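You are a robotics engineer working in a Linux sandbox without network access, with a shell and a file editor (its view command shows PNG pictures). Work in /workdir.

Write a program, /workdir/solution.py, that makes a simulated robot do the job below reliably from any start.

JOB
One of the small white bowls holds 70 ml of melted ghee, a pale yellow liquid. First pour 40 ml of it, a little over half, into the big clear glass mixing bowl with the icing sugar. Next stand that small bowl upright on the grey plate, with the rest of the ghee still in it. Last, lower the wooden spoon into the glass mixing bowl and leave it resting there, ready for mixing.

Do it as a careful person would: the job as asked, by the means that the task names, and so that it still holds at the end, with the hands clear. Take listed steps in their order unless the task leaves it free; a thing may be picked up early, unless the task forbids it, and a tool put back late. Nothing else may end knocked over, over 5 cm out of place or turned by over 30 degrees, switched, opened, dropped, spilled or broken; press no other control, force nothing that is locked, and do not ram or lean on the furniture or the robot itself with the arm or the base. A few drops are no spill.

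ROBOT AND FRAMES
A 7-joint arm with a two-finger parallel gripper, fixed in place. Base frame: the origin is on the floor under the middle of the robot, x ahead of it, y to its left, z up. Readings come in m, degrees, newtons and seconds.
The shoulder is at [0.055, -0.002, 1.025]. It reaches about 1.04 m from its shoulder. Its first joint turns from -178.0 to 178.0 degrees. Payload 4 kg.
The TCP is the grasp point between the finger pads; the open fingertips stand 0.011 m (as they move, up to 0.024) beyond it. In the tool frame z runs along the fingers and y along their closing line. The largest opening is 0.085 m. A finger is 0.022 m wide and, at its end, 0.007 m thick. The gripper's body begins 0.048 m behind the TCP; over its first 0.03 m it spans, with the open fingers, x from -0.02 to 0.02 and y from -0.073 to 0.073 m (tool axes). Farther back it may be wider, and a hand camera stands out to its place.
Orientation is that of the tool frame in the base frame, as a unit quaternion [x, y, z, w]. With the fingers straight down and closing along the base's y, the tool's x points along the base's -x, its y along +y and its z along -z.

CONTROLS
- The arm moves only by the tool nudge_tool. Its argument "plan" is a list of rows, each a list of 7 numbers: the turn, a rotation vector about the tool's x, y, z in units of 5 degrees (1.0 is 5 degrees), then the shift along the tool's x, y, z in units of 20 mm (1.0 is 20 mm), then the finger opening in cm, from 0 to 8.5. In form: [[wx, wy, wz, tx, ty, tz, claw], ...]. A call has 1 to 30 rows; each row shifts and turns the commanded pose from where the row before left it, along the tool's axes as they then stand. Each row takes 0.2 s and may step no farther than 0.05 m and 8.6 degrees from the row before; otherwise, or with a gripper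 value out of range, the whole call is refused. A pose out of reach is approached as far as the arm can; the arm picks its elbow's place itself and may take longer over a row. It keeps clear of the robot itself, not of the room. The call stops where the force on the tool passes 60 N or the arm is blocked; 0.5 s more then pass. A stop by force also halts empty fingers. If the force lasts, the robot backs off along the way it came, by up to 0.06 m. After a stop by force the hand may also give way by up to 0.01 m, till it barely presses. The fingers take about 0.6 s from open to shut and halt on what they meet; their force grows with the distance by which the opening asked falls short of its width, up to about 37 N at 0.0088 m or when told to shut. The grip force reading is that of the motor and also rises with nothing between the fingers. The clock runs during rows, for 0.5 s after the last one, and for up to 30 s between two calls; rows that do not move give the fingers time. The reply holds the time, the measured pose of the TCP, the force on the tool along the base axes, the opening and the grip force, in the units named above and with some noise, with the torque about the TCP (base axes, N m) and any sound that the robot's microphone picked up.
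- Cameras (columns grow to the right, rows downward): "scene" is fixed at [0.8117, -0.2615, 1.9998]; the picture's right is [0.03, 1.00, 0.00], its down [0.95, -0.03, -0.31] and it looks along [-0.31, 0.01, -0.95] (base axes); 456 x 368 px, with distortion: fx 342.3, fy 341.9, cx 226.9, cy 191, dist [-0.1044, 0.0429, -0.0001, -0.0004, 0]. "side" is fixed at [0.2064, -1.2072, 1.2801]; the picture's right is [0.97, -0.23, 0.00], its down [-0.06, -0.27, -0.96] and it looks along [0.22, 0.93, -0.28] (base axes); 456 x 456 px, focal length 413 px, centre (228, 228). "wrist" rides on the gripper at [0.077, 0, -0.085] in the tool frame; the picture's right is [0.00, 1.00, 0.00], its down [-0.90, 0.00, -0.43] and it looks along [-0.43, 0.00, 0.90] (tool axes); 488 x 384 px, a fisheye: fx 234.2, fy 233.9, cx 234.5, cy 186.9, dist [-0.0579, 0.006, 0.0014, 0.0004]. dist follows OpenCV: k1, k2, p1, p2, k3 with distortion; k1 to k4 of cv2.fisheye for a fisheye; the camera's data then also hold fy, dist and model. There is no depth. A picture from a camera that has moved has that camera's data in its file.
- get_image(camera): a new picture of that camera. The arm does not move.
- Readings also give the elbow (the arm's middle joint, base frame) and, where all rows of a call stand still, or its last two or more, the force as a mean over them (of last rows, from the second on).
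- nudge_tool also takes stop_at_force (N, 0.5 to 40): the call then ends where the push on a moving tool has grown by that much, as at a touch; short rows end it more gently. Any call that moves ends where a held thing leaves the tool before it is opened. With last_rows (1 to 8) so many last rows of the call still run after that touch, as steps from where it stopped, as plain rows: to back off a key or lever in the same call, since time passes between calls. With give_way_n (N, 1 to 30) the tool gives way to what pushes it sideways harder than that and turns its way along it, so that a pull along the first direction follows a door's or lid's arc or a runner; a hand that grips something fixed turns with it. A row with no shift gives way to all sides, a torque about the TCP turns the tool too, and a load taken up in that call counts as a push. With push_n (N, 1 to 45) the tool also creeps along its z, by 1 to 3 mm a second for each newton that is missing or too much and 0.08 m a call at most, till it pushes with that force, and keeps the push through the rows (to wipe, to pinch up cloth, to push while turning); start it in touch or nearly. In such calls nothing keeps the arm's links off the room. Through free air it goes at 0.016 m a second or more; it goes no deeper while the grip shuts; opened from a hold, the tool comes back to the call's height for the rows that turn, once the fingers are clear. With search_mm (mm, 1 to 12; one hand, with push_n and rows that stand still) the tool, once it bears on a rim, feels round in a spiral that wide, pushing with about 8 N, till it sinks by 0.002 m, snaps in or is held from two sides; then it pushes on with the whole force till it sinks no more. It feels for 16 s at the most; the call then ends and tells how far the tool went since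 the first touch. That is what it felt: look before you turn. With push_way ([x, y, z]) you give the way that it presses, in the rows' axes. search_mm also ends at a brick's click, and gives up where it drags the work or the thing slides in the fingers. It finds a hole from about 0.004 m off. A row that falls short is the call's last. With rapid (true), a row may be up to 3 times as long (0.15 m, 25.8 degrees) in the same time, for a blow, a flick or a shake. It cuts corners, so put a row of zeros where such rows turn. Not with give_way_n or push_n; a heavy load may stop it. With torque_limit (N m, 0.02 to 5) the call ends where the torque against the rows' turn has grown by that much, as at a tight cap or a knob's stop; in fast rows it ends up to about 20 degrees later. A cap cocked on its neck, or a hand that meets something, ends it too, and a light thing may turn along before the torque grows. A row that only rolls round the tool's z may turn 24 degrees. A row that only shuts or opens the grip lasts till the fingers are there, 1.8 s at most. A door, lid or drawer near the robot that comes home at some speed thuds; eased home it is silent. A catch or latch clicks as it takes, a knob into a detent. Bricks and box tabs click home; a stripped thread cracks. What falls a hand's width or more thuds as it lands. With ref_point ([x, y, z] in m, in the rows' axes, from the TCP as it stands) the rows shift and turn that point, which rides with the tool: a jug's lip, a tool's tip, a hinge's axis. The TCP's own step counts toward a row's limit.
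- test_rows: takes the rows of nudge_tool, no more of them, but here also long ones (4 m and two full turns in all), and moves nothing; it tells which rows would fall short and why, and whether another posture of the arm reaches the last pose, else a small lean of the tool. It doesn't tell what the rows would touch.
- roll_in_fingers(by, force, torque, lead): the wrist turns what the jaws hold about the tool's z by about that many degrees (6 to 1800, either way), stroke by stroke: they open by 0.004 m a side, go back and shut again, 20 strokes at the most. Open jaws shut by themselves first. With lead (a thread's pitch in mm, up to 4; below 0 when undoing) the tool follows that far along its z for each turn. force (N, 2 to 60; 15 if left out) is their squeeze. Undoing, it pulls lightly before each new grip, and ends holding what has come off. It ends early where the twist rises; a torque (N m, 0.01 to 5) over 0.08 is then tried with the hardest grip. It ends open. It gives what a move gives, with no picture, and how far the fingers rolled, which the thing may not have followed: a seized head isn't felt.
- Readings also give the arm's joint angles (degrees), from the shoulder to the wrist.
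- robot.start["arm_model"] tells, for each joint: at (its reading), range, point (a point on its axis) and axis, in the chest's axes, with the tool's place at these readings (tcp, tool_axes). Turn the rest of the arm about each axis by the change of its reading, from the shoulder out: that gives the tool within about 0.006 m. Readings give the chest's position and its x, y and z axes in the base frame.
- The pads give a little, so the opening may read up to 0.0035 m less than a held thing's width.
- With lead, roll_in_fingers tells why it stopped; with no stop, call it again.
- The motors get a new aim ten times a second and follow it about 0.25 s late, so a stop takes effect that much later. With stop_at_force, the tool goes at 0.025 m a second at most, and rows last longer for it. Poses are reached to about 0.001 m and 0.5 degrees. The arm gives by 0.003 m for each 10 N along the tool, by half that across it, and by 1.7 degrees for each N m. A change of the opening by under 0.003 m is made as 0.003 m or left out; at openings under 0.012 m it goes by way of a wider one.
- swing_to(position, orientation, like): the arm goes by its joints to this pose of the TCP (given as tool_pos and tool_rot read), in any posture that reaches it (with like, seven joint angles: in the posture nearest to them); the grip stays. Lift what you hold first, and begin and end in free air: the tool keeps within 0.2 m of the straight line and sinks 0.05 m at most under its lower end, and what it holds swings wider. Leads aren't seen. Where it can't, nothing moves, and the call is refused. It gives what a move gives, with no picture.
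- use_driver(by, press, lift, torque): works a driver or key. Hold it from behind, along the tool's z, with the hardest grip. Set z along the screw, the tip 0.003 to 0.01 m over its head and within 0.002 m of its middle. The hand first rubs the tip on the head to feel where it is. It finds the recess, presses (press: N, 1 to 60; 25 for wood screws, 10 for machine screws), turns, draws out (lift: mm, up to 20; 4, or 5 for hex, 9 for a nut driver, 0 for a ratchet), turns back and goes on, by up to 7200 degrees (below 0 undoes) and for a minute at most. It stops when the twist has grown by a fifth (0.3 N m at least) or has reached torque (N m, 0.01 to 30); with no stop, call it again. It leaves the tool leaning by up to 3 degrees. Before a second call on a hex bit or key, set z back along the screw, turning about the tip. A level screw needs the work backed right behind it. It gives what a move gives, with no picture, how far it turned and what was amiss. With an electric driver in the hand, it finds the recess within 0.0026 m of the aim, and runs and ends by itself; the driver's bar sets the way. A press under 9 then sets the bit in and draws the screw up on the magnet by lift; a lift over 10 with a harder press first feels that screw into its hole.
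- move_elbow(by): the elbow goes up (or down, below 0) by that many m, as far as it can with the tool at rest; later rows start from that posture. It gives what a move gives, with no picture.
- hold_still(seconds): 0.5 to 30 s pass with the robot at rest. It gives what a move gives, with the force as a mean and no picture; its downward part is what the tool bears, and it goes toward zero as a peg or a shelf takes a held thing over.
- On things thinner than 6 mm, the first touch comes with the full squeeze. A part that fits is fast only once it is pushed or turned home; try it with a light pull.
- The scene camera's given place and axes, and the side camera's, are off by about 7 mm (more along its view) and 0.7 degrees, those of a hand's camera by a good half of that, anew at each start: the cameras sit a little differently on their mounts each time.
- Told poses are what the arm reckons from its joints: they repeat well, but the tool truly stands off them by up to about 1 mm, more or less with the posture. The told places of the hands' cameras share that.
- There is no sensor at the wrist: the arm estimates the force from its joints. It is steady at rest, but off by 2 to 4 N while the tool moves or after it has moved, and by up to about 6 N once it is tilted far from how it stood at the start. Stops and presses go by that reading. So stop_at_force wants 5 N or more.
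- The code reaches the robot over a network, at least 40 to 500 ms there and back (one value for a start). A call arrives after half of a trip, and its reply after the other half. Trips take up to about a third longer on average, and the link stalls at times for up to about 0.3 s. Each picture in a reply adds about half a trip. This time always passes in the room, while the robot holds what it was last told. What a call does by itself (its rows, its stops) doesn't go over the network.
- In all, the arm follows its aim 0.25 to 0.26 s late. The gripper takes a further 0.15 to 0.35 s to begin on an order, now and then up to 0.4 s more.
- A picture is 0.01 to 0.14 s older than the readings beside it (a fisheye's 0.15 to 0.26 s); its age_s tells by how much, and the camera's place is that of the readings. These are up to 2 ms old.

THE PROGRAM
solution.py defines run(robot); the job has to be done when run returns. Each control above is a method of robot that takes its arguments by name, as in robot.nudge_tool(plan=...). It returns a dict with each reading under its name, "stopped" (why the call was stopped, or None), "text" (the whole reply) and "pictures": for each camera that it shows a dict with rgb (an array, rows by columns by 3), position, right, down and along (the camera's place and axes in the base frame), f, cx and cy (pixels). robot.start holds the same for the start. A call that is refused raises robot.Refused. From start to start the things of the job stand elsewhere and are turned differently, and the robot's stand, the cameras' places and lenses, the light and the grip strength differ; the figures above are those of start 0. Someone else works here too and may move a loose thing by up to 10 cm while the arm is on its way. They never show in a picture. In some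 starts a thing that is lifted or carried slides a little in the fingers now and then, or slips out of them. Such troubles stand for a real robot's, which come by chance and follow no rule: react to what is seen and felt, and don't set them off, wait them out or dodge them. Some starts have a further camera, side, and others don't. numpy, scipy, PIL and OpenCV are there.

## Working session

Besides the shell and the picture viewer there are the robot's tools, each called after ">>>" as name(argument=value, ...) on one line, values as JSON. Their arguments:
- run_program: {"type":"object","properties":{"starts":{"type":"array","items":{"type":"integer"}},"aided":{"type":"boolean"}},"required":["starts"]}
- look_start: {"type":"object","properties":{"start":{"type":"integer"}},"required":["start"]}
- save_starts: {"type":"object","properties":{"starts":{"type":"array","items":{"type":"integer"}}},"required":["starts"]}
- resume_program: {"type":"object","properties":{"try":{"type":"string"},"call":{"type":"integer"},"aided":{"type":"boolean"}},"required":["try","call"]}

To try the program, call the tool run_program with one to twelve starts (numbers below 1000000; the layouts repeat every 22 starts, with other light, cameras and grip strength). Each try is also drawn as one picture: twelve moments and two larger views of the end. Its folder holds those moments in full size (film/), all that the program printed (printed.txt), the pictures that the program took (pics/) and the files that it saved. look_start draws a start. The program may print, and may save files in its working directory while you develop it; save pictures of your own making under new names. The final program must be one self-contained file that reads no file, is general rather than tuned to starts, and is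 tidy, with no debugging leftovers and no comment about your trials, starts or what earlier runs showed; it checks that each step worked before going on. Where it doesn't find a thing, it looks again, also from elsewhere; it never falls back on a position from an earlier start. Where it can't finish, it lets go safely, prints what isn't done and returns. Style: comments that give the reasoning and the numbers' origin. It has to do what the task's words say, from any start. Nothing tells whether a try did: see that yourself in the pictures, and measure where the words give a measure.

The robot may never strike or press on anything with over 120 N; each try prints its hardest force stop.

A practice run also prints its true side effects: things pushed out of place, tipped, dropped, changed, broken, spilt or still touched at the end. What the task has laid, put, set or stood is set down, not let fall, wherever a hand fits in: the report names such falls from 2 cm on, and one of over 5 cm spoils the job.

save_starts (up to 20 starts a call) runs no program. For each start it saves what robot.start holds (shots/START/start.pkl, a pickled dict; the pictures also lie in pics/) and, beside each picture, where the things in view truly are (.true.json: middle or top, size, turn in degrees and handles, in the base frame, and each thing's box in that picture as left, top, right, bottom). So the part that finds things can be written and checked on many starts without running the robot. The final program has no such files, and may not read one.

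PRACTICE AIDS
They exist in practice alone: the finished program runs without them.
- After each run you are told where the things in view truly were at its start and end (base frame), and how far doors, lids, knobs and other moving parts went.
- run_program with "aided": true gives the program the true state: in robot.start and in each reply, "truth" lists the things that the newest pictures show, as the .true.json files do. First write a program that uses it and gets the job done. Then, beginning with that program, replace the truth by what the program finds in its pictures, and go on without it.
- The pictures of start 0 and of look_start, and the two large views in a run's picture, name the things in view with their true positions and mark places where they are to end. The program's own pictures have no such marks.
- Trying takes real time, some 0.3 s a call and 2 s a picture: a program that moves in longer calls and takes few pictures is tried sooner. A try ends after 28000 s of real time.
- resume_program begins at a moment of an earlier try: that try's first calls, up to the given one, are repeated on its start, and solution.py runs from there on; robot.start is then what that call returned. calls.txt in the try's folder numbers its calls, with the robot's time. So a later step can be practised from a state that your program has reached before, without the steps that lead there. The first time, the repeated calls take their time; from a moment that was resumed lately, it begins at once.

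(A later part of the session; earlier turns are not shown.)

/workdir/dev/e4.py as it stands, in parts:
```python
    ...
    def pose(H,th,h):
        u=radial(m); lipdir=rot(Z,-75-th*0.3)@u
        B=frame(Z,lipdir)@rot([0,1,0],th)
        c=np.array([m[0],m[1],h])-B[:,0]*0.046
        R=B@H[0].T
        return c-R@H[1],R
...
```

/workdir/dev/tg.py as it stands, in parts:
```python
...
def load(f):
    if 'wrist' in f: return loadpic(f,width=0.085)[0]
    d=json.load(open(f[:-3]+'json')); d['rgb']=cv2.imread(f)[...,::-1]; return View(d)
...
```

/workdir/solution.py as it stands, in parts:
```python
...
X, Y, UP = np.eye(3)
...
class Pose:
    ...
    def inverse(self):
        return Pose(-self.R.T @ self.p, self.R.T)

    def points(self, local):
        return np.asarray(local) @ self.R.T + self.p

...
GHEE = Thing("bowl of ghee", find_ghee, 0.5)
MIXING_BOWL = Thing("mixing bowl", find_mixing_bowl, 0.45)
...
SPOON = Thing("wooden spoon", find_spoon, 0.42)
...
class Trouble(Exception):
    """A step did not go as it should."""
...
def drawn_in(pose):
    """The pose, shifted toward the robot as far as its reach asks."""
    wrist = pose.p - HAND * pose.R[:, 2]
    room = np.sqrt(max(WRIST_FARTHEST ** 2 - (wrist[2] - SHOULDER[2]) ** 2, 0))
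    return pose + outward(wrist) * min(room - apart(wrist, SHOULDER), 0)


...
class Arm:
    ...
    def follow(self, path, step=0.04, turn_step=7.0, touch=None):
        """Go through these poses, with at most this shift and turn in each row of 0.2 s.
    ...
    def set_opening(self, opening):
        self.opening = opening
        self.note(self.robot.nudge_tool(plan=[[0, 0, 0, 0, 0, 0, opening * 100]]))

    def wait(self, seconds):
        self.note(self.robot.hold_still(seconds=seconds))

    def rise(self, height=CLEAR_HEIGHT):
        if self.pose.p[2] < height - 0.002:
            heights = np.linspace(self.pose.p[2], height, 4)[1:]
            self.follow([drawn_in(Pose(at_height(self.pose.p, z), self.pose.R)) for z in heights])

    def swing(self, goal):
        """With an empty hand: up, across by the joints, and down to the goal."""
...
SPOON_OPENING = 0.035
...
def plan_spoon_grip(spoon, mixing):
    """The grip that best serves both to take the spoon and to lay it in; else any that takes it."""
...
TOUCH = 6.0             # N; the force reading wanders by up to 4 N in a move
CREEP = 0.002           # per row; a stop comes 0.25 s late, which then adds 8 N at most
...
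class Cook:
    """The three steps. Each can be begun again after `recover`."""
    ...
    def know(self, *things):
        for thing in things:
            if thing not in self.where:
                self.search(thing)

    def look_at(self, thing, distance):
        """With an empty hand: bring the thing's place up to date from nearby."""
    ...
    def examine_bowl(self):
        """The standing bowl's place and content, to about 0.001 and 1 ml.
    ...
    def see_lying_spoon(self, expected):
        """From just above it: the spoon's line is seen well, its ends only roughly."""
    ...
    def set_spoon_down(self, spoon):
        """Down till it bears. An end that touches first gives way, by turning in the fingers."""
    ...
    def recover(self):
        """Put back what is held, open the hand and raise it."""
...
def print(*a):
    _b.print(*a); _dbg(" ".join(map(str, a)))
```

View /workdir/view/a.png

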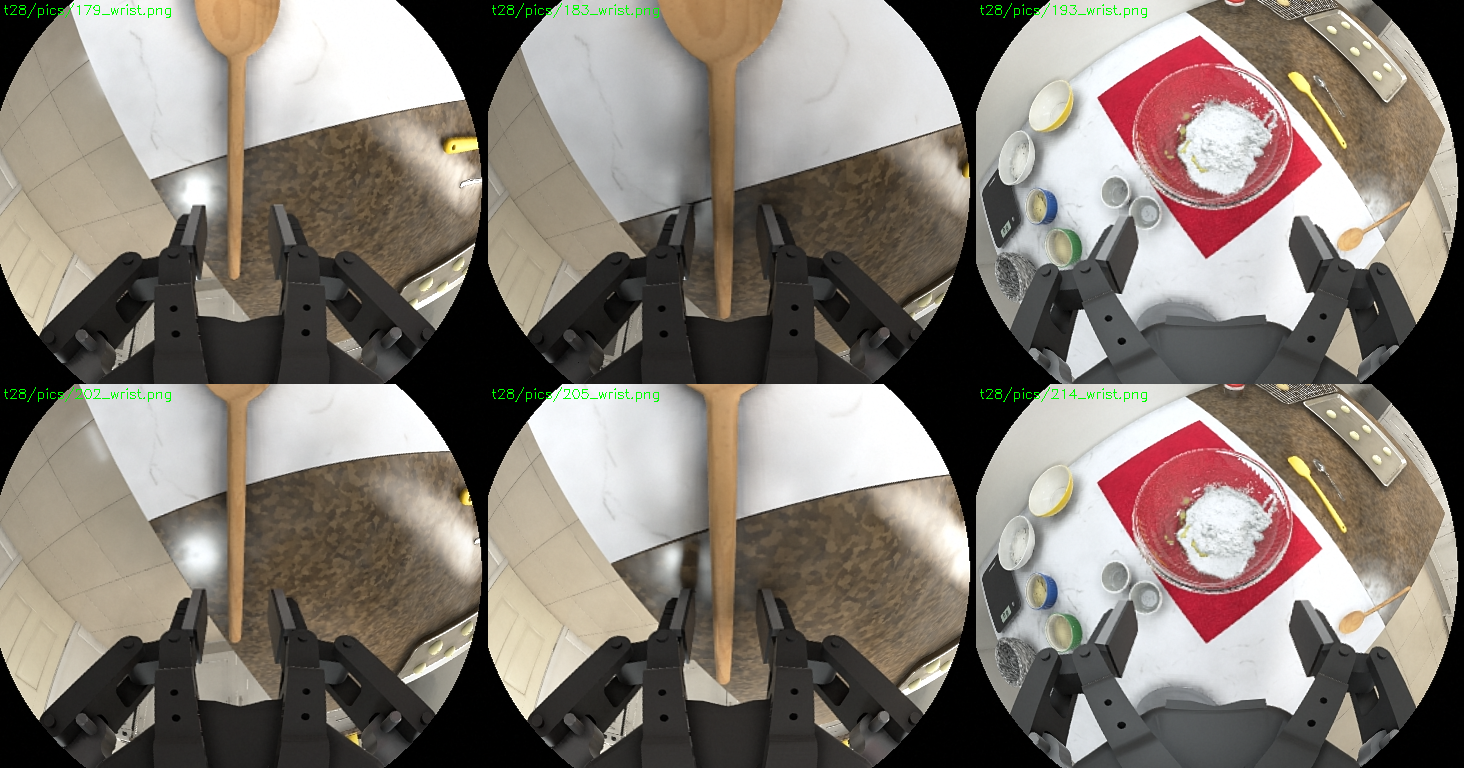

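```bash
cd /workdir; cat build.sh; cat > dev/x_grip.py <<'EOF'

def run(robot):
    np.set_printoptions(suppress=True, precision=1, linewidth=200)
    cook = Cook(robot); arm = cook.arm
    last = {}
    note = arm.note
    def note2(r):
        last['r'] = r
        return note(r)
    arm.note = note2
    cook.know(MIXING_BOWL, GHEE)
    cook.examine_bowl()
    def truth():
        r2 = robot.get_image(camera='wrist')
        tr = r2['truth'] if isinstance(r2['truth'], list) else r2['truth']['things']
        return {t['name']: t for t in tr}.get('wooden spoon')
    def show(tag, held0):
        t = truth(); r = last['r']
        print(f"   {tag} w {arm.width*1000:.1f} gf {r['grasp_force']} ft {r['ft_force']}", *(() if t is None else ('off', (np.array(t['centre']) - (arm.pose @ held0).p) * 1000, 'hd', (np.array(t['handles'][0]) - (arm.pose @ held0).points([-0.06,0,0])) * 1000, 'tilt', t['tilt'])))
    for extra, shut in ((0, 0), (0, 0), (-0.003, 0), (0, 0.008)):
      try:
        arm.opening = 0.085
        cook.look_at(SPOON, 0.28)
        spoon = cook.where[SPOON]
        tool = plan_spoon_grip(spoon, cook.where[MIXING_BOWL])
        held = tool.inverse() @ spoon
        arm.set_opening(SPOON_OPENING)
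        arm.swing(tool + UP * 0.05)
        spoon = cook.see_lying_spoon(spoon)
        print('--- extra', extra, 'shut', shut, 'lean', np.degrees(np.arcsin(held.R[2, 0])).round())
        tool = spoon @ held.inverse() + UP * extra
        arm.follow([tool + UP * 0.02], step=0.02)
        show('above', held)
        print('   touch', arm.follow([tool], step=CREEP, touch=TOUCH if extra == 0 else 15), (arm.pose.p - tool.p) * 1000, last['r']['ft_force'])
        arm.set_opening(shut)
        print('   shut', (arm.pose.p - tool.p) * 1000)
        show('shut', held)
        if arm.width < 0.008: raise Trouble('missed')
        cook.holding, cook.held, cook.taken_from = SPOON, held, spoon
        arm.follow([drawn_in(tool + UP * 0.015)], step=0.015)
        show('up15', held)
        for k in range(3):
            arm.wait(3); show('wait', held)
        arm.follow([drawn_in(tool + UP * 0.05)], step=0.015)
        show('up50', held)
        arm.wait(3); show('wait', held)
        cook.set_spoon_down(spoon)
      except Trouble as e:
        print('   trouble', e, arm.width); cook.recover()
    arm.rise()
EOF
./build.sh dev/x_grip.py; tail -3 solution.py
```

```text
#!/bin/sh
# ./build.sh [extra.py]: development build (debug lines go to a file); FINAL=1 strips them.
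cd /workdir
cat src/a_base.py src/b_vision.py src/c_bowl.py src/d_arm.py src/e_plans.py src/f_job.py > /tmp/all.py
if [ -n "$FINAL" ]; then
  grep -v 'print(f"#' /tmp/all.py | sed 's/touched = //' > solution.py
else
  sed 's/print(f"#/_dbg(f"#/' /tmp/all.py > solution.py
  cat >> solution.py <<'P'


import builtins as _b
def _dbg(s):
    with open("debug.txt", "a") as f:
        f.write(s + "\n")
def print(*a):
    _b.print(*a); _dbg(" ".join(map(str, a)))
P
fi
[ -n "$1" ] && cat "$1" >> solution.py
python3 -c "import ast;ast.parse(open('solution.py').read())"
      except Trouble as e:
        print('   trouble', e, arm.width); cook.recover()
    arm.rise()
```

>>> run_program(starts=[28,25,35,29], aided=true)

```text
start 28: the program ran to its end; ended at 288 s after 127 calls; force stops 0; side effects: none; picture: runs/016_start28/film.png
truly, at the start (base frame, m): small bowl middle [0.83, -0.223, 0.888], turned -93.0 degrees; mixing bowl middle [0.65, -0.45, 0.919], turned -90.0 degrees; side plate middle [0.354, -0.139, 0.87], turned 72.0 degrees; wooden spoon middle [0.263, -0.673, 0.868], turned 71.0 degrees
truly, at the end (base frame, m): small bowl middle [0.83, -0.223, 0.888], turned -93.0 degrees; mixing bowl middle [0.65, -0.45, 0.919], turned -90.0 degrees; side plate middle [0.354, -0.139, 0.87], turned 72.0 degrees; wooden spoon middle [0.266, -0.675, 0.868], turned 71.0 degrees; spatula middle [0.58, -0.735, 0.864], turned -8.0 degrees
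truly, parts that move: kitchen scale tare button slides from 0 (shut) to 2 (open) mm: -0 at the start, -0 to -0 on the way, -0 at the end
ove w 34.7 gf 0.1 ft [0.0, -0.1, -1.0] off [ -0.5   2.  -18.7] hd [ -0.2   2.5 -20.9] tilt 0
   touch False [0.1 0.  1.1] [0.5, -1.2, 3.0]
   shut [ 0.8 -0.2  2.2]
   shut w 12.1 gf 34.3 ft [2.6, -1.7, 4.2] off [ 1.1  0.7 -0.2] hd [ 1.3  1.3 -1.1] tilt 1
   up15 w 12.1 gf 34.8 ft [0.7, -1.3, -2.6] off [ 1.1 -0.   0.4] hd [ 1.2  0.5 -0.4] tilt 1
   wait w 12.1 gf 35.7 ft [0.5, -1.6, -2.4] off [ 0.7  0.1 -0.6] hd [ 0.8  0.6 -1.5] tilt 1
   wait w 12.1 gf 35.1 ft [0.5, -1.5, -2.4] off [ 0.7  0.1 -0.6] hd [ 0.8  0.6 -1.5] tilt 2
   wait w 12.1 gf 34.9 ft [0.4, -1.4, -2.4] off [ 0.7  0.1 -0.6] hd [ 0.8  0.6 -1.5] tilt 2
   up50 w 12.1 gf 34.6 ft [0.2, -0.7, -0.9] off [0.9 0.7 0.8] hd [ 1.4  1.1 -0.1] tilt 2
   wait w 12.1 gf 35.1 ft [0.5, 0.1, -0.8] off [ 0.9  1.  -0.2] hd [ 1.4  1.4 -1.1] tilt 2
--- extra -0.003 shut 0 lean -15.0
   above w 34.7 gf 0.1 ft [0.6, -1.9, 0.1] off [ -0.1   1.2 -13.2] hd [  0.3   2.  -14.9] tilt 13
   touch False [ 0.4 -0.4  3.6] [-1.0, 0.3, 3.6]
   shut [ 0.3 -0.7  5.2]
   shut w 12.1 gf 34.8 ft [-1.9, 0.1, 5.3] off [1.1 3.  0. ] hd [ 1.8  2.6 -2.4] tilt 12
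   up15 w 12.1 gf 34.4 ft [-0.6, 0.0, -1.7] off [ 1.2  2.6 -0.2] hd [ 1.9  3.3 -2.1] tilt 12
   wait w 12.1 gf 34.4 ft [-0.7, 0.0, -1.6] off [ 1.1  2.7 -0.4] hd [ 1.8  3.4 -2.3] tilt 11
   wait w 12.1 gf 34.9 ft [-0.7, 0.0, -1.7] off [ 1.1  2.7 -0.3] hd [ 1.8  3.4 -2.2] tilt 11
   wait w 12.1 gf 34.3 ft [-0.7, 0.0, -1.6] off [ 1.1  2.7 -0.3] hd [ 1.8  3.4 -2.2] tilt 11
   up50 w 12.1 gf 34.9 ft [1.3, -0.5, -2.5] off [ 1.4  2.  -0. ] hd [ 1.1  2.7 -1.9] tilt 11
   wait w 12.1 gf 34.6 ft [1.3, -0.5, -2.1] off [ 1.5  2.  -0. ] hd [ 1.2  2.7 -1.9] tilt 11
--- extra 0 shut 0.008 lean -15.0
   above w 35.1 gf 0.1 ft [0.2, -0.2, 0.3] off [ -0.7   1.6 -17.4] hd [ -0.4   2.4 -19.5] tilt 13
   touch False [ 0.3 -0.6  1. ] [0.9, -0.1, 1.4]
   shut [-0.2 -0.8  2.1]
   shut w 12.1 gf 16.9 ft [1.3, 1.1, 2.4] off [ 0.6  2.2 -0.2] hd [ 1.4  1.8 -0.9] tilt 13
   up15 w 12.1 gf 17.8 ft [-0.3, -0.4, -0.7] off [0.4 1.9 0.2] hd [ 1.2  2.6 -0.1] tilt 12
   wait w 12.1 gf 17.1 ft [0.7, -1.2, -0.7] off [1.  2.1 0. ] hd [ 1.2  2.6 -0.8] tilt 12
   wait w 12.1 gf 16.9 ft [0.0, -1.6, -0.6] off [ 0.5  1.9 -1. ] hd [ 1.7  2.4 -2.2] tilt 12
   wait w 12.1 gf 17.2 ft [0.5, -0.5, 0.6] off [ 0.6  2.3 -0.1] hd [ 0.8  2.8 -1.2] tilt 12
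   up50 w 12.1 gf 16.9 ft [1.0, -0.4, -0.6] off [1.2 1.1 0.1] hd [0.8 1.8 0.1] tilt 12
   wait w 12.1 gf 17.0 ft [0.4, -1.0, -0.2] off [ 1.3  1.4 -0.1] hd [ 1.1  2.1 -1.2] tilt 12

start 25: the program ran to its end; ended at 162 s after 115 calls; force stops 0; side effects: none; picture: runs/016_start25/film.png
truly, at the start (base frame, m): small bowl middle [0.78, 0.3, 0.888], turned -128.0 degrees; mixing bowl middle [0.682, 0.049, 0.919], turned 105.0 degrees; side plate middle [0.248, 0.262, 0.87], turned 90.0 degrees; wooden spoon middle [0.271, 0.014, 0.868], turned -15.0 degrees; spatula middle [0.53, -0.185, 0.864], turned -8.0 degrees; teaspoon middle [0.54, -0.245, 0.867], turned -5.0 degrees
truly, at the end (base frame, m): small bowl middle [0.78, 0.3, 0.888], turned -128.0 degrees; mixing bowl middle [0.682, 0.049, 0.919], turned 105.0 degrees; side plate middle [0.248, 0.262, 0.87], turned 90.0 degrees; wooden spoon middle [0.267, 0.011, 0.868], turned -14.0 degrees; spatula middle [0.53, -0.185, 0.864], turned -8.0 degrees
truly, parts that move: kitchen scale tare button slides from 0 (shut) to 2 (open) mm: -0 at the start, -0 to -0 on the way, -0 at the end; linen drawer slides from 0 (shut) to 340 (open) mm: 0 at the start, 0 to 0 on the way, 0 at the end; utensil drawer slides from 0 (shut) to 340 (open) mm: 0 at the start, 0 to 0 on the way, 0 at the end
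1.2, -0.8, 2.1] off [  3.7   1.1 -18.1] hd [  4.6   0.4 -20. ] tilt 13
   touch False [0.7 0.4 0.7] [-1.4, -0.5, 4.2]
   shut [ 0.9 -0.2  2.3]
   shut w 11.6 gf 24.1 ft [-0.5, -2.8, 8.6] off [ 2.6 -0.6 -0.3] hd [ 2.5 -1.2 -1.9] tilt 11
   up15 w 11.6 gf 24.5 ft [-0.3, -0.3, -0.6] off [ 2.4 -0.3 -1.4] hd [ 2.4 -0.8 -1.4] tilt 11
   wait w 11.6 gf 24.3 ft [-0.4, -0.2, -0.7] off [ 2.4 -0.3 -1.2] hd [ 2.3 -0.8 -2.4] tilt 11
   wait w 11.6 gf 24.7 ft [-0.4, -0.3, -0.7] off [ 2.4 -0.3 -1.2] hd [ 3.3 -0.8 -1.4] tilt 11
   wait w 11.6 gf 24.7 ft [-0.4, -0.3, -0.7] off [ 2.4 -0.3 -1.2] hd [ 3.3 -0.8 -1.4] tilt 11
   up50 w 11.6 gf 24.5 ft [0.5, -2.9, -0.6] off [ 2.2 -0.4 -0.5] hd [ 3.2 -0.9 -1.5] tilt 11
   wait w 11.6 gf 24.9 ft [0.6, -2.8, -0.7] off [ 2.5 -0.4 -0. ] hd [ 2.4 -1.  -1.2] tilt 11
--- extra -0.003 shut 0 lean -15.0
   above w 35.2 gf 0.1 ft [-0.2, -2.2, 1.9] off [  5.3   1.3 -14.4] hd [  6.4   0.5 -16.4] tilt 13
   touch False [-0.2  0.4  3.8] [0.4, -1.7, 11.6]
   shut [ 0.6 -0.4  4.9]
   shut w 11.6 gf 24.1 ft [0.6, -1.4, 1.3] off [ 4.  -0.5  0.1] hd [ 4.2 -1.1 -1.5] tilt 12
   up15 w 11.6 gf 24.8 ft [0.7, -0.6, -1.5] off [ 3.8 -1.  -0.8] hd [ 4.  -0.7 -1.8] tilt 12
   wait w 11.6 gf 24.9 ft [0.7, -0.8, -1.4] off [ 3.6 -0.9  0.2] hd [ 3.8 -0.6 -0.8] tilt 12
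   wait w 11.6 gf 25.1 ft [0.7, -0.7, -1.4] off [ 3.6 -0.9  0.2] hd [ 3.8 -0.6 -0.8] tilt 12
   wait w 11.6 gf 24.5 ft [0.7, -0.7, -1.4] off [ 3.6 -0.9 -0.8] hd [ 3.8 -0.6 -0.8] tilt 12
   up50 w 11.6 gf 24.8 ft [0.1, -0.9, 0.9] off [ 3.2 -1.1 -0.4] hd [ 4.4 -0.8 -0.4] tilt 9
   wait w 11.6 gf 24.9 ft [-0.1, -0.8, 0.8] off [ 4.  -1.1 -0.1] hd [ 4.2 -0.8 -0.1] tilt 9
--- extra 0 shut 0.008 lean -15.0
   above w 34.8 gf 0.0 ft [-0.3, -2.3, 1.9] off [  4.3   2.1 -17.6] hd [  5.6   1.6 -19.5] tilt 13
   touch False [0.1 0.5 1. ] [0.1, -1.5, 3.3]
   shut [0.3 0.7 2.1]
   shut w 11.6 gf 16.9 ft [-0.4, -1.3, 7.3] off [ 4.1 -0.8 -0.1] hd [ 4.2 -0.5 -2. ] tilt 13
   up15 w 11.6 gf 16.9 ft [0.9, -1.4, 0.0] off [ 3.4 -1.  -0.1] hd [ 4.6 -1.3 -1.1] tilt 13
   wait w 11.6 gf 17.2 ft [1.0, -1.5, 0.2] off [ 3.4 -1.   0. ] hd [ 4.6 -1.3 -2. ] tilt 13
   wait w 11.6 gf 17.3 ft [0.9, -1.5, 0.3] off [ 3.4 -1.   0. ] hd [ 4.6 -1.3 -2. ] tilt 13
   wait w 11.6 gf 16.5 ft [0.9, -1.5, 0.1] off [ 3.4 -1.   0. ] hd [ 4.6 -1.3 -2. ] tilt 13
   up50 w 11.6 gf 17.0 ft [0.8, -0.9, 1.3] off [ 3.8 -1.  -0.5] hd [ 4.9 -0.7 -1.4] tilt 13
   wait w 11.6 gf 17.2 ft [0.8, -0.9, 1.4] off [ 3.7 -1.  -0.3] hd [ 4.8 -0.7 -1.2] tilt 12

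start 35: the program ran to its end; ended at 238 s after 127 calls; force stops 0; side effects: wooden spoon was let fall 5 cm into its place; picture: runs/016_start35/film.png
truly, at the start (base frame, m): small bowl middle [0.845, -0.212, 0.888], turned 71.0 degrees; mixing bowl middle [0.731, -0.438, 0.919], turned 89.0 degrees; side plate middle [0.322, -0.351, 0.87], turned -24.0 degrees; wooden spoon middle [0.273, -0.686, 0.868], turned 90.0 degrees
truly, at the end (base frame, m): small bowl middle [0.845, -0.212, 0.888], turned 71.0 degrees; mixing bowl middle [0.731, -0.438, 0.919], turned 89.0 degrees; side plate middle [0.322, -0.351, 0.87], turned -24.0 degrees; wooden spoon middle [0.276, -0.693, 0.868], turned 90.0 degrees; spatula middle [0.58, -0.685, 0.864], turned -8.0 degrees; teaspoon middle [0.59, -0.745, 0.867], turned -5.0 degrees
truly, parts that move: kitchen scale tare button slides from 0 (shut) to 2 (open) mm: -0 at the start, -0 to -0 on the way, -0 at the end
 tilt 2
   wait w 12.0 gf 38.6 ft [-0.4, 1.1, -0.7] off [1.5 4.2 0.8] hd [1.1 4.2 0.1] tilt 3
--- extra 0 shut 0 lean -20.0
   above w 35.3 gf 0.0 ft [-0.3, -0.7, 1.2] off [  2.1   5.7 -19.1] hd [  1.6   5.7 -21.1] tilt 0
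   touch False [ 0.4  0.  -0.2] [-1.4, -0.3, 2.7]
   shut [-0.  -0.6  1. ]
   shut w 12.0 gf 38.8 ft [-2.6, -0.5, 3.7] off [1.8 5.5 1. ] hd [ 1.3  5.5 -1. ] tilt 0
   up15 w 12.0 gf 39.1 ft [-0.6, -0.3, -0.1] off [ 1.6  4.6 -0.3] hd [ 1.5  5.6 -1.2] tilt 1
   wait w 12.0 gf 38.7 ft [-1.4, -0.4, -0.1] off [2.2 5.3 0.7] hd [ 1.1  5.3 -0.4] tilt 1
   wait w 12.0 gf 38.8 ft [-1.5, -0.4, -0.1] off [1.2 5.3 0.8] hd [ 1.1  5.3 -0.3] tilt 1
   wait w 12.0 gf 38.6 ft [-1.3, -0.3, 0.0] off [1.2 5.3 0.7] hd [ 1.1  5.3 -0.4] tilt 1
   up50 w 12.0 gf 38.4 ft [-2.3, 0.3, -0.8] off [1.9 4.9 0.9] hd [ 1.2  5.9 -0.3] tilt 1
   wait w 12.0 gf 39.6 ft [-1.9, 0.6, -0.1] off [1.8 5.1 0.4] hd [ 1.2  6.1 -0.9] tilt 1
--- extra -0.003 shut 0 lean -20.0
   above w 35.7 gf 0.2 ft [-1.5, -0.4, 1.2] off [  2.3   5.5 -13.6] hd [  0.8   5.5 -15.5] tilt 0
   touch False [0.3 0.5 2.6] [-0.8, 1.2, 4.2]
   shut [-0.2 -0.2  3.8]
   shut w 12.0 gf 38.9 ft [-1.5, 1.2, 6.4] off [1.3 6.2 1.5] hd [ 0.6  6.2 -0.8] tilt 0
   up15 w 12.0 gf 38.8 ft [-1.8, -0.6, 0.0] off [1.7 5.7 1.7] hd [ 1.2  6.7 -0. ] tilt 1
   wait w 12.0 gf 38.5 ft [-1.6, -0.6, 0.1] off [1.7 5.7 0.8] hd [1.2 6.7 0.1] tilt 1
   wait w 12.0 gf 39.4 ft [-1.6, -0.6, 0.1] off [1.7 5.7 0.8] hd [1.2 6.7 0.1] tilt 1
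   wait w 12.0 gf 38.4 ft [-1.7, -0.5, 0.2] off [1.7 5.7 0.8] hd [1.2 6.7 0.1] tilt 1
   up50 w 12.0 gf 38.2 ft [-1.8, 0.6, -0.3] off [1.5 5.9 0.8] hd [ 0.9  5.9 -0.1] tilt 1
   wait w 12.0 gf 38.2 ft [-2.0, 0.8, 0.4] off [1.5 5.9 0.6] hd [ 0.9  5.9 -0.3] tilt 1
--- extra 0 shut 0.008 lean -20.0
   above w 35.7 gf 0.2 ft [-0.7, 1.2, 1.6] off [  1.5   4.9 -18.4] hd [  0.7   5.9 -20.6] tilt 0
   touch False [-0.8  0.  -0.4] [-1.2, 0.1, 0.3]
   shut [-1.1  0.4  0.8]
   shut w 12.0 gf 17.9 ft [-1.4, 0.8, 1.7] off [1.9 4.8 1.4] hd [ 0.6  4.8 -0.8] tilt 0
   up15 w 12.0 gf 18.0 ft [-1.4, 1.2, -0.1] off [2.  4.2 1.1] hd [ 1.2  5.2 -0.6] tilt 1
   wait w 12.0 gf 17.7 ft [-1.5, 1.3, -0.2] off [2.  4.2 1.2] hd [ 1.2  5.2 -0.5] tilt 1
   wait w 12.0 gf 18.4 ft [-1.3, 1.3, -0.3] off [2.  4.2 1.2] hd [ 1.2  5.2 -0.5] tilt 1
   wait w 12.0 gf 18.7 ft [-1.5, 1.1, -0.2] off [1.  4.2 1.2] hd [ 0.2  5.2 -0.5] tilt 1
   trouble stopped in row 3: the held thing left the tool; the commanded pose is now the measured one 0.0071

start 29: the program ran to its end; ended at 219 s after 121 calls; force stops 0; side effects: none; picture: runs/016_start29/film.png
truly, at the start (base frame, m): small bowl middle [0.731, 0.395, 0.888], turned -90.0 degrees; mixing bowl middle [0.795, 0.167, 0.919], turned 169.0 degrees; side plate middle [0.24, 0.497, 0.87], turned -53.0 degrees; wooden spoon middle [0.34, 0.009, 0.868], turned -80.0 degrees
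truly, at the end (base frame, m): small bowl middle [0.731, 0.395, 0.888], turned -90.0 degrees; mixing bowl middle [0.795, 0.167, 0.919], turned 169.0 degrees; side plate middle [0.24, 0.497, 0.87], turned -53.0 degrees; wooden spoon middle [0.338, 0.006, 0.868], turned -77.0 degrees; spatula middle [0.53, -0.085, 0.864], turned -8.0 degrees; teaspoon middle [0.54, -0.145, 0.867], turned -5.0 degrees; place mat middle [0.66, 0.184, 0.861], its own corners [[0.42, 0.351, 0.862], [0.42, 0.018, 0.862], [0.9, 0.017, 0.862], [0.9, 0.35, 0.862]], 100% lying open
truly, parts that move: utensil drawer slides from 0 (shut) to 340 (open) mm: 0 at the start, 0 to 0 on the way, 0 at the end; kitchen scale tare button slides from 0 (shut) to 2 (open) mm: -0 at the start, -0 to -0 on the way, -0 at the end; linen drawer slides from 0 (shut) to 340 (open) mm: 0 at the start, 0 to 0 on the way, 0 at the end
  above w 34.8 gf 0.1 ft [0.2, -0.1, 0.5] off [  0.9  -6.2 -17.7] hd [  2.3  -7.1 -19.8] tilt 0
   touch False [-0.5 -0.3  0.7] [0.7, -0.3, 1.8]
   shut [-0.7  0.5  1.9]
   shut w 12.0 gf 20.4 ft [-0.7, 0.4, 3.5] off [ 1.3 -5.9  0.2] hd [ 1.7 -6.8 -1.9] tilt 3
   up15 w 12.0 gf 21.1 ft [0.3, 0.7, -2.0] off [ 0.8 -5.7  0.1] hd [ 0.6 -6.7 -1.2] tilt 3
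   wait w 12.0 gf 20.3 ft [0.5, 0.6, -1.8] off [ 0.8 -6.  -0.4] hd [ 0.8 -7.  -1.6] tilt 3
   wait w 12.0 gf 21.5 ft [0.4, 0.6, -1.9] off [ 0.8 -6.  -0.4] hd [ 0.8 -7.  -1.6] tilt 3
   wait w 12.0 gf 21.1 ft [0.5, 0.6, -1.9] off [ 0.8 -6.  -0.4] hd [ 0.8 -7.  -1.6] tilt 3
   up50 w 12.0 gf 21.3 ft [-0.2, -0.6, -2.9] off [ 1.1 -5.5 -0.4] hd [ 1.  -6.5 -1.4] tilt 3
   wait w 12.0 gf 20.2 ft [0.0, -0.4, -2.9] off [ 1.2 -5.5 -0. ] hd [ 1.1 -6.5 -1.2] tilt 3
--- extra -0.003 shut 0 lean 30.0
   above w 35.2 gf 0.1 ft [-0.3, -0.6, 0.2] off [  1.2  -6.5 -16.3] hd [  2.5  -6.2 -18.3] tilt 0
   touch False [0.5 0.4 3.5] [-0.2, -0.5, 11.8]
   shut [-0.8  1.   4.6]
   shut w 12.0 gf 21.4 ft [-3.9, 1.6, 14.3] off [ 1.2 -7.9  0.5] hd [ 1.8 -8.6 -1.7] tilt 4
   up15 w 12.0 gf 21.1 ft [-0.9, 1.0, -1.7] off [ 1.6 -7.8  0.5] hd [ 1.3 -8.4 -0.8] tilt 3
   wait w 12.0 gf 20.1 ft [-0.9, 1.2, -1.6] off [ 1.6 -7.9  0.4] hd [ 1.3 -8.6 -0.8] tilt 4
   wait w 12.0 gf 20.4 ft [-1.0, 1.4, -1.6] off [ 1.6 -7.9  0.3] hd [ 1.3 -8.6 -0.9] tilt 4
   wait w 12.0 gf 20.8 ft [-0.9, 1.1, -1.7] off [ 1.6 -7.9  0.4] hd [ 1.3 -8.6 -0.8] tilt 4
   up50 w 12.0 gf 20.8 ft [0.9, 0.5, -2.2] off [ 1.5 -7.9  0.7] hd [ 1.7 -8.6 -1.2] tilt 3
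   wait w 12.0 gf 21.0 ft [0.8, 0.5, -2.4] off [ 1.6 -8.   0.1] hd [ 1.8 -8.8 -0.9] tilt 3
--- extra 0 shut 0.008 lean 30.0
   above w 35.5 gf 0.1 ft [-0.3, 0.4, 0.0] off [  1.3  -6.2 -18.3] hd [  2.5  -6.7 -20. ] tilt 0
   touch False [ 0.5 -0.5  0.6] [0.7, 0.4, 2.4]
   shut [-0.3 -0.1  1.8]
   shut w 12.0 gf 8.1 ft [-1.7, -0.1, 6.1] off [ 1.1 -6.1  0.2] hd [ 1.4 -6.6 -1.8] tilt 4
   up15 w 12.0 gf 8.0 ft [-0.4, -0.1, -2.3] off [ 2.2 -6.2 -0.1] hd [ 1.5 -6.7 -1.4] tilt 4
   wait w 12.0 gf 8.9 ft [-0.6, -0.2, -2.4] off [ 1.4 -5.9  0.2] hd [ 1.6 -6.4 -1.1] tilt 4
   wait w 12.0 gf 8.2 ft [-0.7, -0.1, -2.3] off [ 1.4 -5.9  0.2] hd [ 1.6 -6.4 -1.1] tilt 4
   wait w 12.0 gf 8.0 ft [-0.8, -0.4, -2.3] off [ 1.4 -5.9  0.2] hd [ 1.6 -6.4 -1.1] tilt 4
   up50 w 12.0 gf 7.9 ft [0.6, 0.0, -2.1] off [ 1.  -6.2 -0.4] hd [ 1.3 -6.7 -1.7] tilt 4
   wait w 12.0 gf 8.3 ft [0.4, -0.2, -2.2] off [ 1.  -6.3 -0.1] hd [ 1.2 -6.8 -1.4] tilt 4
```

```bash
cd /workdir; for s in runs/01[245]_start*; do f=$s/debug.txt; [ -f $f ] || f=$s/printed.txt; echo ${s#runs/} $(grep "^#bowl\|^#tilt\|^#examine\|^#set down" $f | awk '/#bowl/{printf "%.0f ",$3} /#tilt/{printf "P "} /#examine/{printf "| "} /#set/{printf "S "}'); done
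```

```text
012_start10 | 25 26 26 25 24 24 24 P 24 P 26 26 26 27 26 S
012_start12 | 19 19 19 19 18 18 P 18 P 18 17 18 17 17 S
012_start13 | 21 20 22 20 20 19 P S | 24 24 24 24 23 23 23 23 23 S
012_start14 | 18 18 18 17 14 15 P 14 S | 24 24 24 24 24 23 23 S
012_start17 | 20 19 20 19 19 20 19 P 19 P 21 21 20 20 20 S
012_start19 | 23 22 21 22 22 22 P 21 S | 25 25 25 22 21 21 21 S
012_start20 | 24 24 23 23 22 22 22 P 21 S | 25 26 26 25 26 24 26 S
012_start4 | 18 20 18 18 17 17 P 16 P 17 17 16 17 18 19 S | | | | 25 26 24 22 S | 24 25 S | 23 24 25 23 S | 25 25 25 24 S
012_start5 | 21 20 21 19 18 S | 25 24 24 22 22 21 P 21 22 22 23 22 S
012_start6 | 23 22 24 22 22 22 P 22 P 21 22 21 23 S
012_start7 | 20 16 16 14 S | | 19 19 20 19 18 18 19 P 19 P 20 19 21 22 22 22 S
012_start8 | 24 23 24 23 23 22 22 P 22 P 22 23 22 21 22 S
014_start0 | 23 21 21 21 21 20 19 19 P 19 16 16 P 14 14 10 9 9 S 11
014_start1 | 23 23 23 22 22 23 P 23 23 P 22 22 23 22 22 S 22
014_start11 | 20 18 21 20 19 18 P 18 18 17 P 16 15 13 14 15 S 15
014_start15 | 22 21 22 22 22 21 P 21 21 P 21 21 20 21 21 20 S 20
014_start16 | 18 17 18 19 16 16 17 P 17 17 P 17 17 17 18 S 17
014_start18 | 20 19 18 19 19 19 P 19 19 P 19 18 19 19 19 S 19
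014_start2 | 23 23 23 24 21 21 P 21 22 P 20 20 20 22 S 22
014_start20 | 22 22 22 23 22 22 P 22 22 P 22 22 23 22 23 S 23
014_start21 | 22 21 21 22 20 20 P 21 20 P 21 22 21 21 20 S 21
014_start4 | 21 22 21 21 20 20 20 P 21 20 P 20 21 21 22 22 21 S 21
014_start5 | 22 22 22 20 17 18 S | 22 20 20 20 19 18 P 19 19 P 18 17 P 18 18 19 19 19 S 19
014_start9 | 21 21 21 16 15 16 P 16 15 P 16 15 15 14 S 14
015_start25 | 15 16 15 15 16 16 P 16 13 13 P S | 23 22 23 21 21 21 20 20 S 19
015_start28 | 18 20 20 19 18 18 P 18 17 17 P S | 23 21 22 21 21 22 20 S 22
015_start29 | 20 20 20 21 19 19 P 20 20 P 19 18 17 18 18 S 16
015_start30 | 18 18 18 17 17 17 16 17 P 16 16 P 17 16 P S
015_start31 | 22 19 19 19 18 18 P 18 16 P S | 26 23 23 24 24 24 24 S 25
015_start32 | 21 22 20 21 21 21 P 21 21 P 19 21 21 21 21 S 21
015_start34 | 23 22 21 22 22 20 P 20 18 18 P 18 19 17 18 18 S 18
015_start35 | 23 23 22 21 20 21 P 21 21 P 20 20 20 19 S 20
015_start37 | 20 18 19 18 18 18 P 18 18 18 P 18 18 P 18 17 17 17 17 S 17
015_start39 | 23 23 21 23 21 21 21 P 21 22 P 21 20 20 20 20 S 20
015_start41 | 22 22 22 20 19 19 19 P 19 19 P 19 20 20 19 19 19 S 20
015_start42 | 19 19 19 20 19 18 P 18 18 P 18 18 18 18 19 19 S 19
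```

```bash
cd /workdir; grep -v "^#bowl" runs/015_start37/debug.txt; echo; grep -v "^#bowl" runs/015_start31/debug.txt | tail -22; python - <<'EOF'
import json
for s in (37,):
    T={x['name']:x for x in json.load(open(f'/workdir/shots/{s}/pics/000_scene.true.json'))['things']}
    print(T['side plate'],T['small bowl'])
EOF
```

```text
#spot mixing bowl 0.80 [ 810. -484.]
#spot bowl of ghee 0.55 [ 835. -249.]
#spot plate 0.74 [ 310. -312.]
#spot bowl of ghee 0.98 [ 799. -246.]
#examine shift [-3.36502231  1.905434   -0.52003167] ml [np.float64(69.13015316413511), np.float64(71.54492153214238)]
#standing 0.94 ml 69.8 [ 1.5 -0.9 -3.1]
#standing 1.00 ml 70.1 [ 0.8  1.3 -1.2]
#spot mixing bowl 0.85 [ 806. -484.]
#tilt 48.1 aim 37.0 after 37.2 misread 1.9 keep 30.3
#spot mixing bowl 0.83 [ 806. -484.]
#tilt 50.9 aim 30.3 after 32.7 misread 2.0 keep 30.3
#spot mixing bowl 0.82 [ 806. -484.]
#tilt 51.9 aim 30.3 after 31.6 misread 2.1 keep 30.3
Poured about 39 ml of ghee; 32 ml are left.
#spot plate 0.28 [ 294. -320.]
#spot plate 0.60 [ 306. -312.]
#set down True gap -3.8
#spot plate 0.96 [ 290. -320.]
#standing 0.93 ml 30.3 [4.5 1.2 0.4]
#spot plate 1.00 [ 286. -316.]
The small bowl stands on the plate.
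#spot mixing bowl 0.72 [ 802. -484.]
#spoon in 0.01
#spot wooden spoon 0.50 [ 313. -730.]
#spot wooden spoon 0.61 [ 298. -729.]
#spoon lying 0.55 1.1 along 3
#spoon lying 0.54 0.5 along 0
Could not yet lay the spoon into the mixing bowl: stopped in row 3: the held thing left the tool; the commanded pose is now the measured one.
#spot mixing bowl 0.71 [ 802. -484.]
#spoon in 0.02
#spot wooden spoon 0.58 [ 297. -732.]
#spoon lying 0.55 1.7 along 3
#spoon lying 0.51 0.7 along 3
#spoon down True [1. 0. 1.] lean -40
#spot wooden spoon 0.74 [ 295. -583.]
#spoon lying 0.76 0.8 along -9
#spoon lying 0.69 0.8 along -9
#spot mixing bowl 0.64 [ 786. -484.]
#spoon down True [ 0. -0.  3.] lean 5
#spot mixing bowl 0.70 [ 802. -484.]
#spoon in 0.76
The spoon rests in the mixing bowl.

#spot plate 1.00 [ 298. -160.]
#set down True gap -1.4
#spot plate 1.00 [ 302. -160.]
#standing 1.00 ml 30.5 [-0.6 -0.4 -0.6]
#spot plate 0.93 [ 302. -160.]
The small bowl stands on the plate.
#spot mixing bowl 0.86 [ 758. -452.]
#spoon in 0.01
#spot wooden spoon 0.68 [ 397. -545.]
#spot wooden spoon 0.75 [ 405. -542.]
#spoon lying 0.63 0.7 along -9
Could not yet lay the spoon into the mixing bowl: the fingers met something beside the spoon.
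#spot mixing bowl 0.92 [ 758. -452.]
#spoon in 0.00
#spot wooden spoon 0.78 [ 387. -467.]
#spoon lying 0.73 0.3 along -9
#spoon lying 0.67 2.4 along -9
#spot mixing bowl 0.68 [ 742. -456.]
#spoon down True [3. 4. 4.] lean 0
#spot mixing bowl 0.86 [ 758. -452.]
#spoon in 0.76
The spoon rests in the mixing bowl.
{'name': 'side plate', 'centre': [0.286, -0.315, 0.87], 'size': [0.2, 0.197, 0.02], 'yaw': 81.0, 'tilt': 0, 'foot_top_z': [0.86, 0.88], 'box': [219, 123, 268, 168]} {'name': 'small bowl', 'centre': [0.798, -0.242, 0.888], 'size': [0.095, 0.093, 0.056], 'yaw': -48.0, 'tilt': 0, 'foot_top_z': [0.86, 0.916], 'box': [274, 256, 300, 283]}
```

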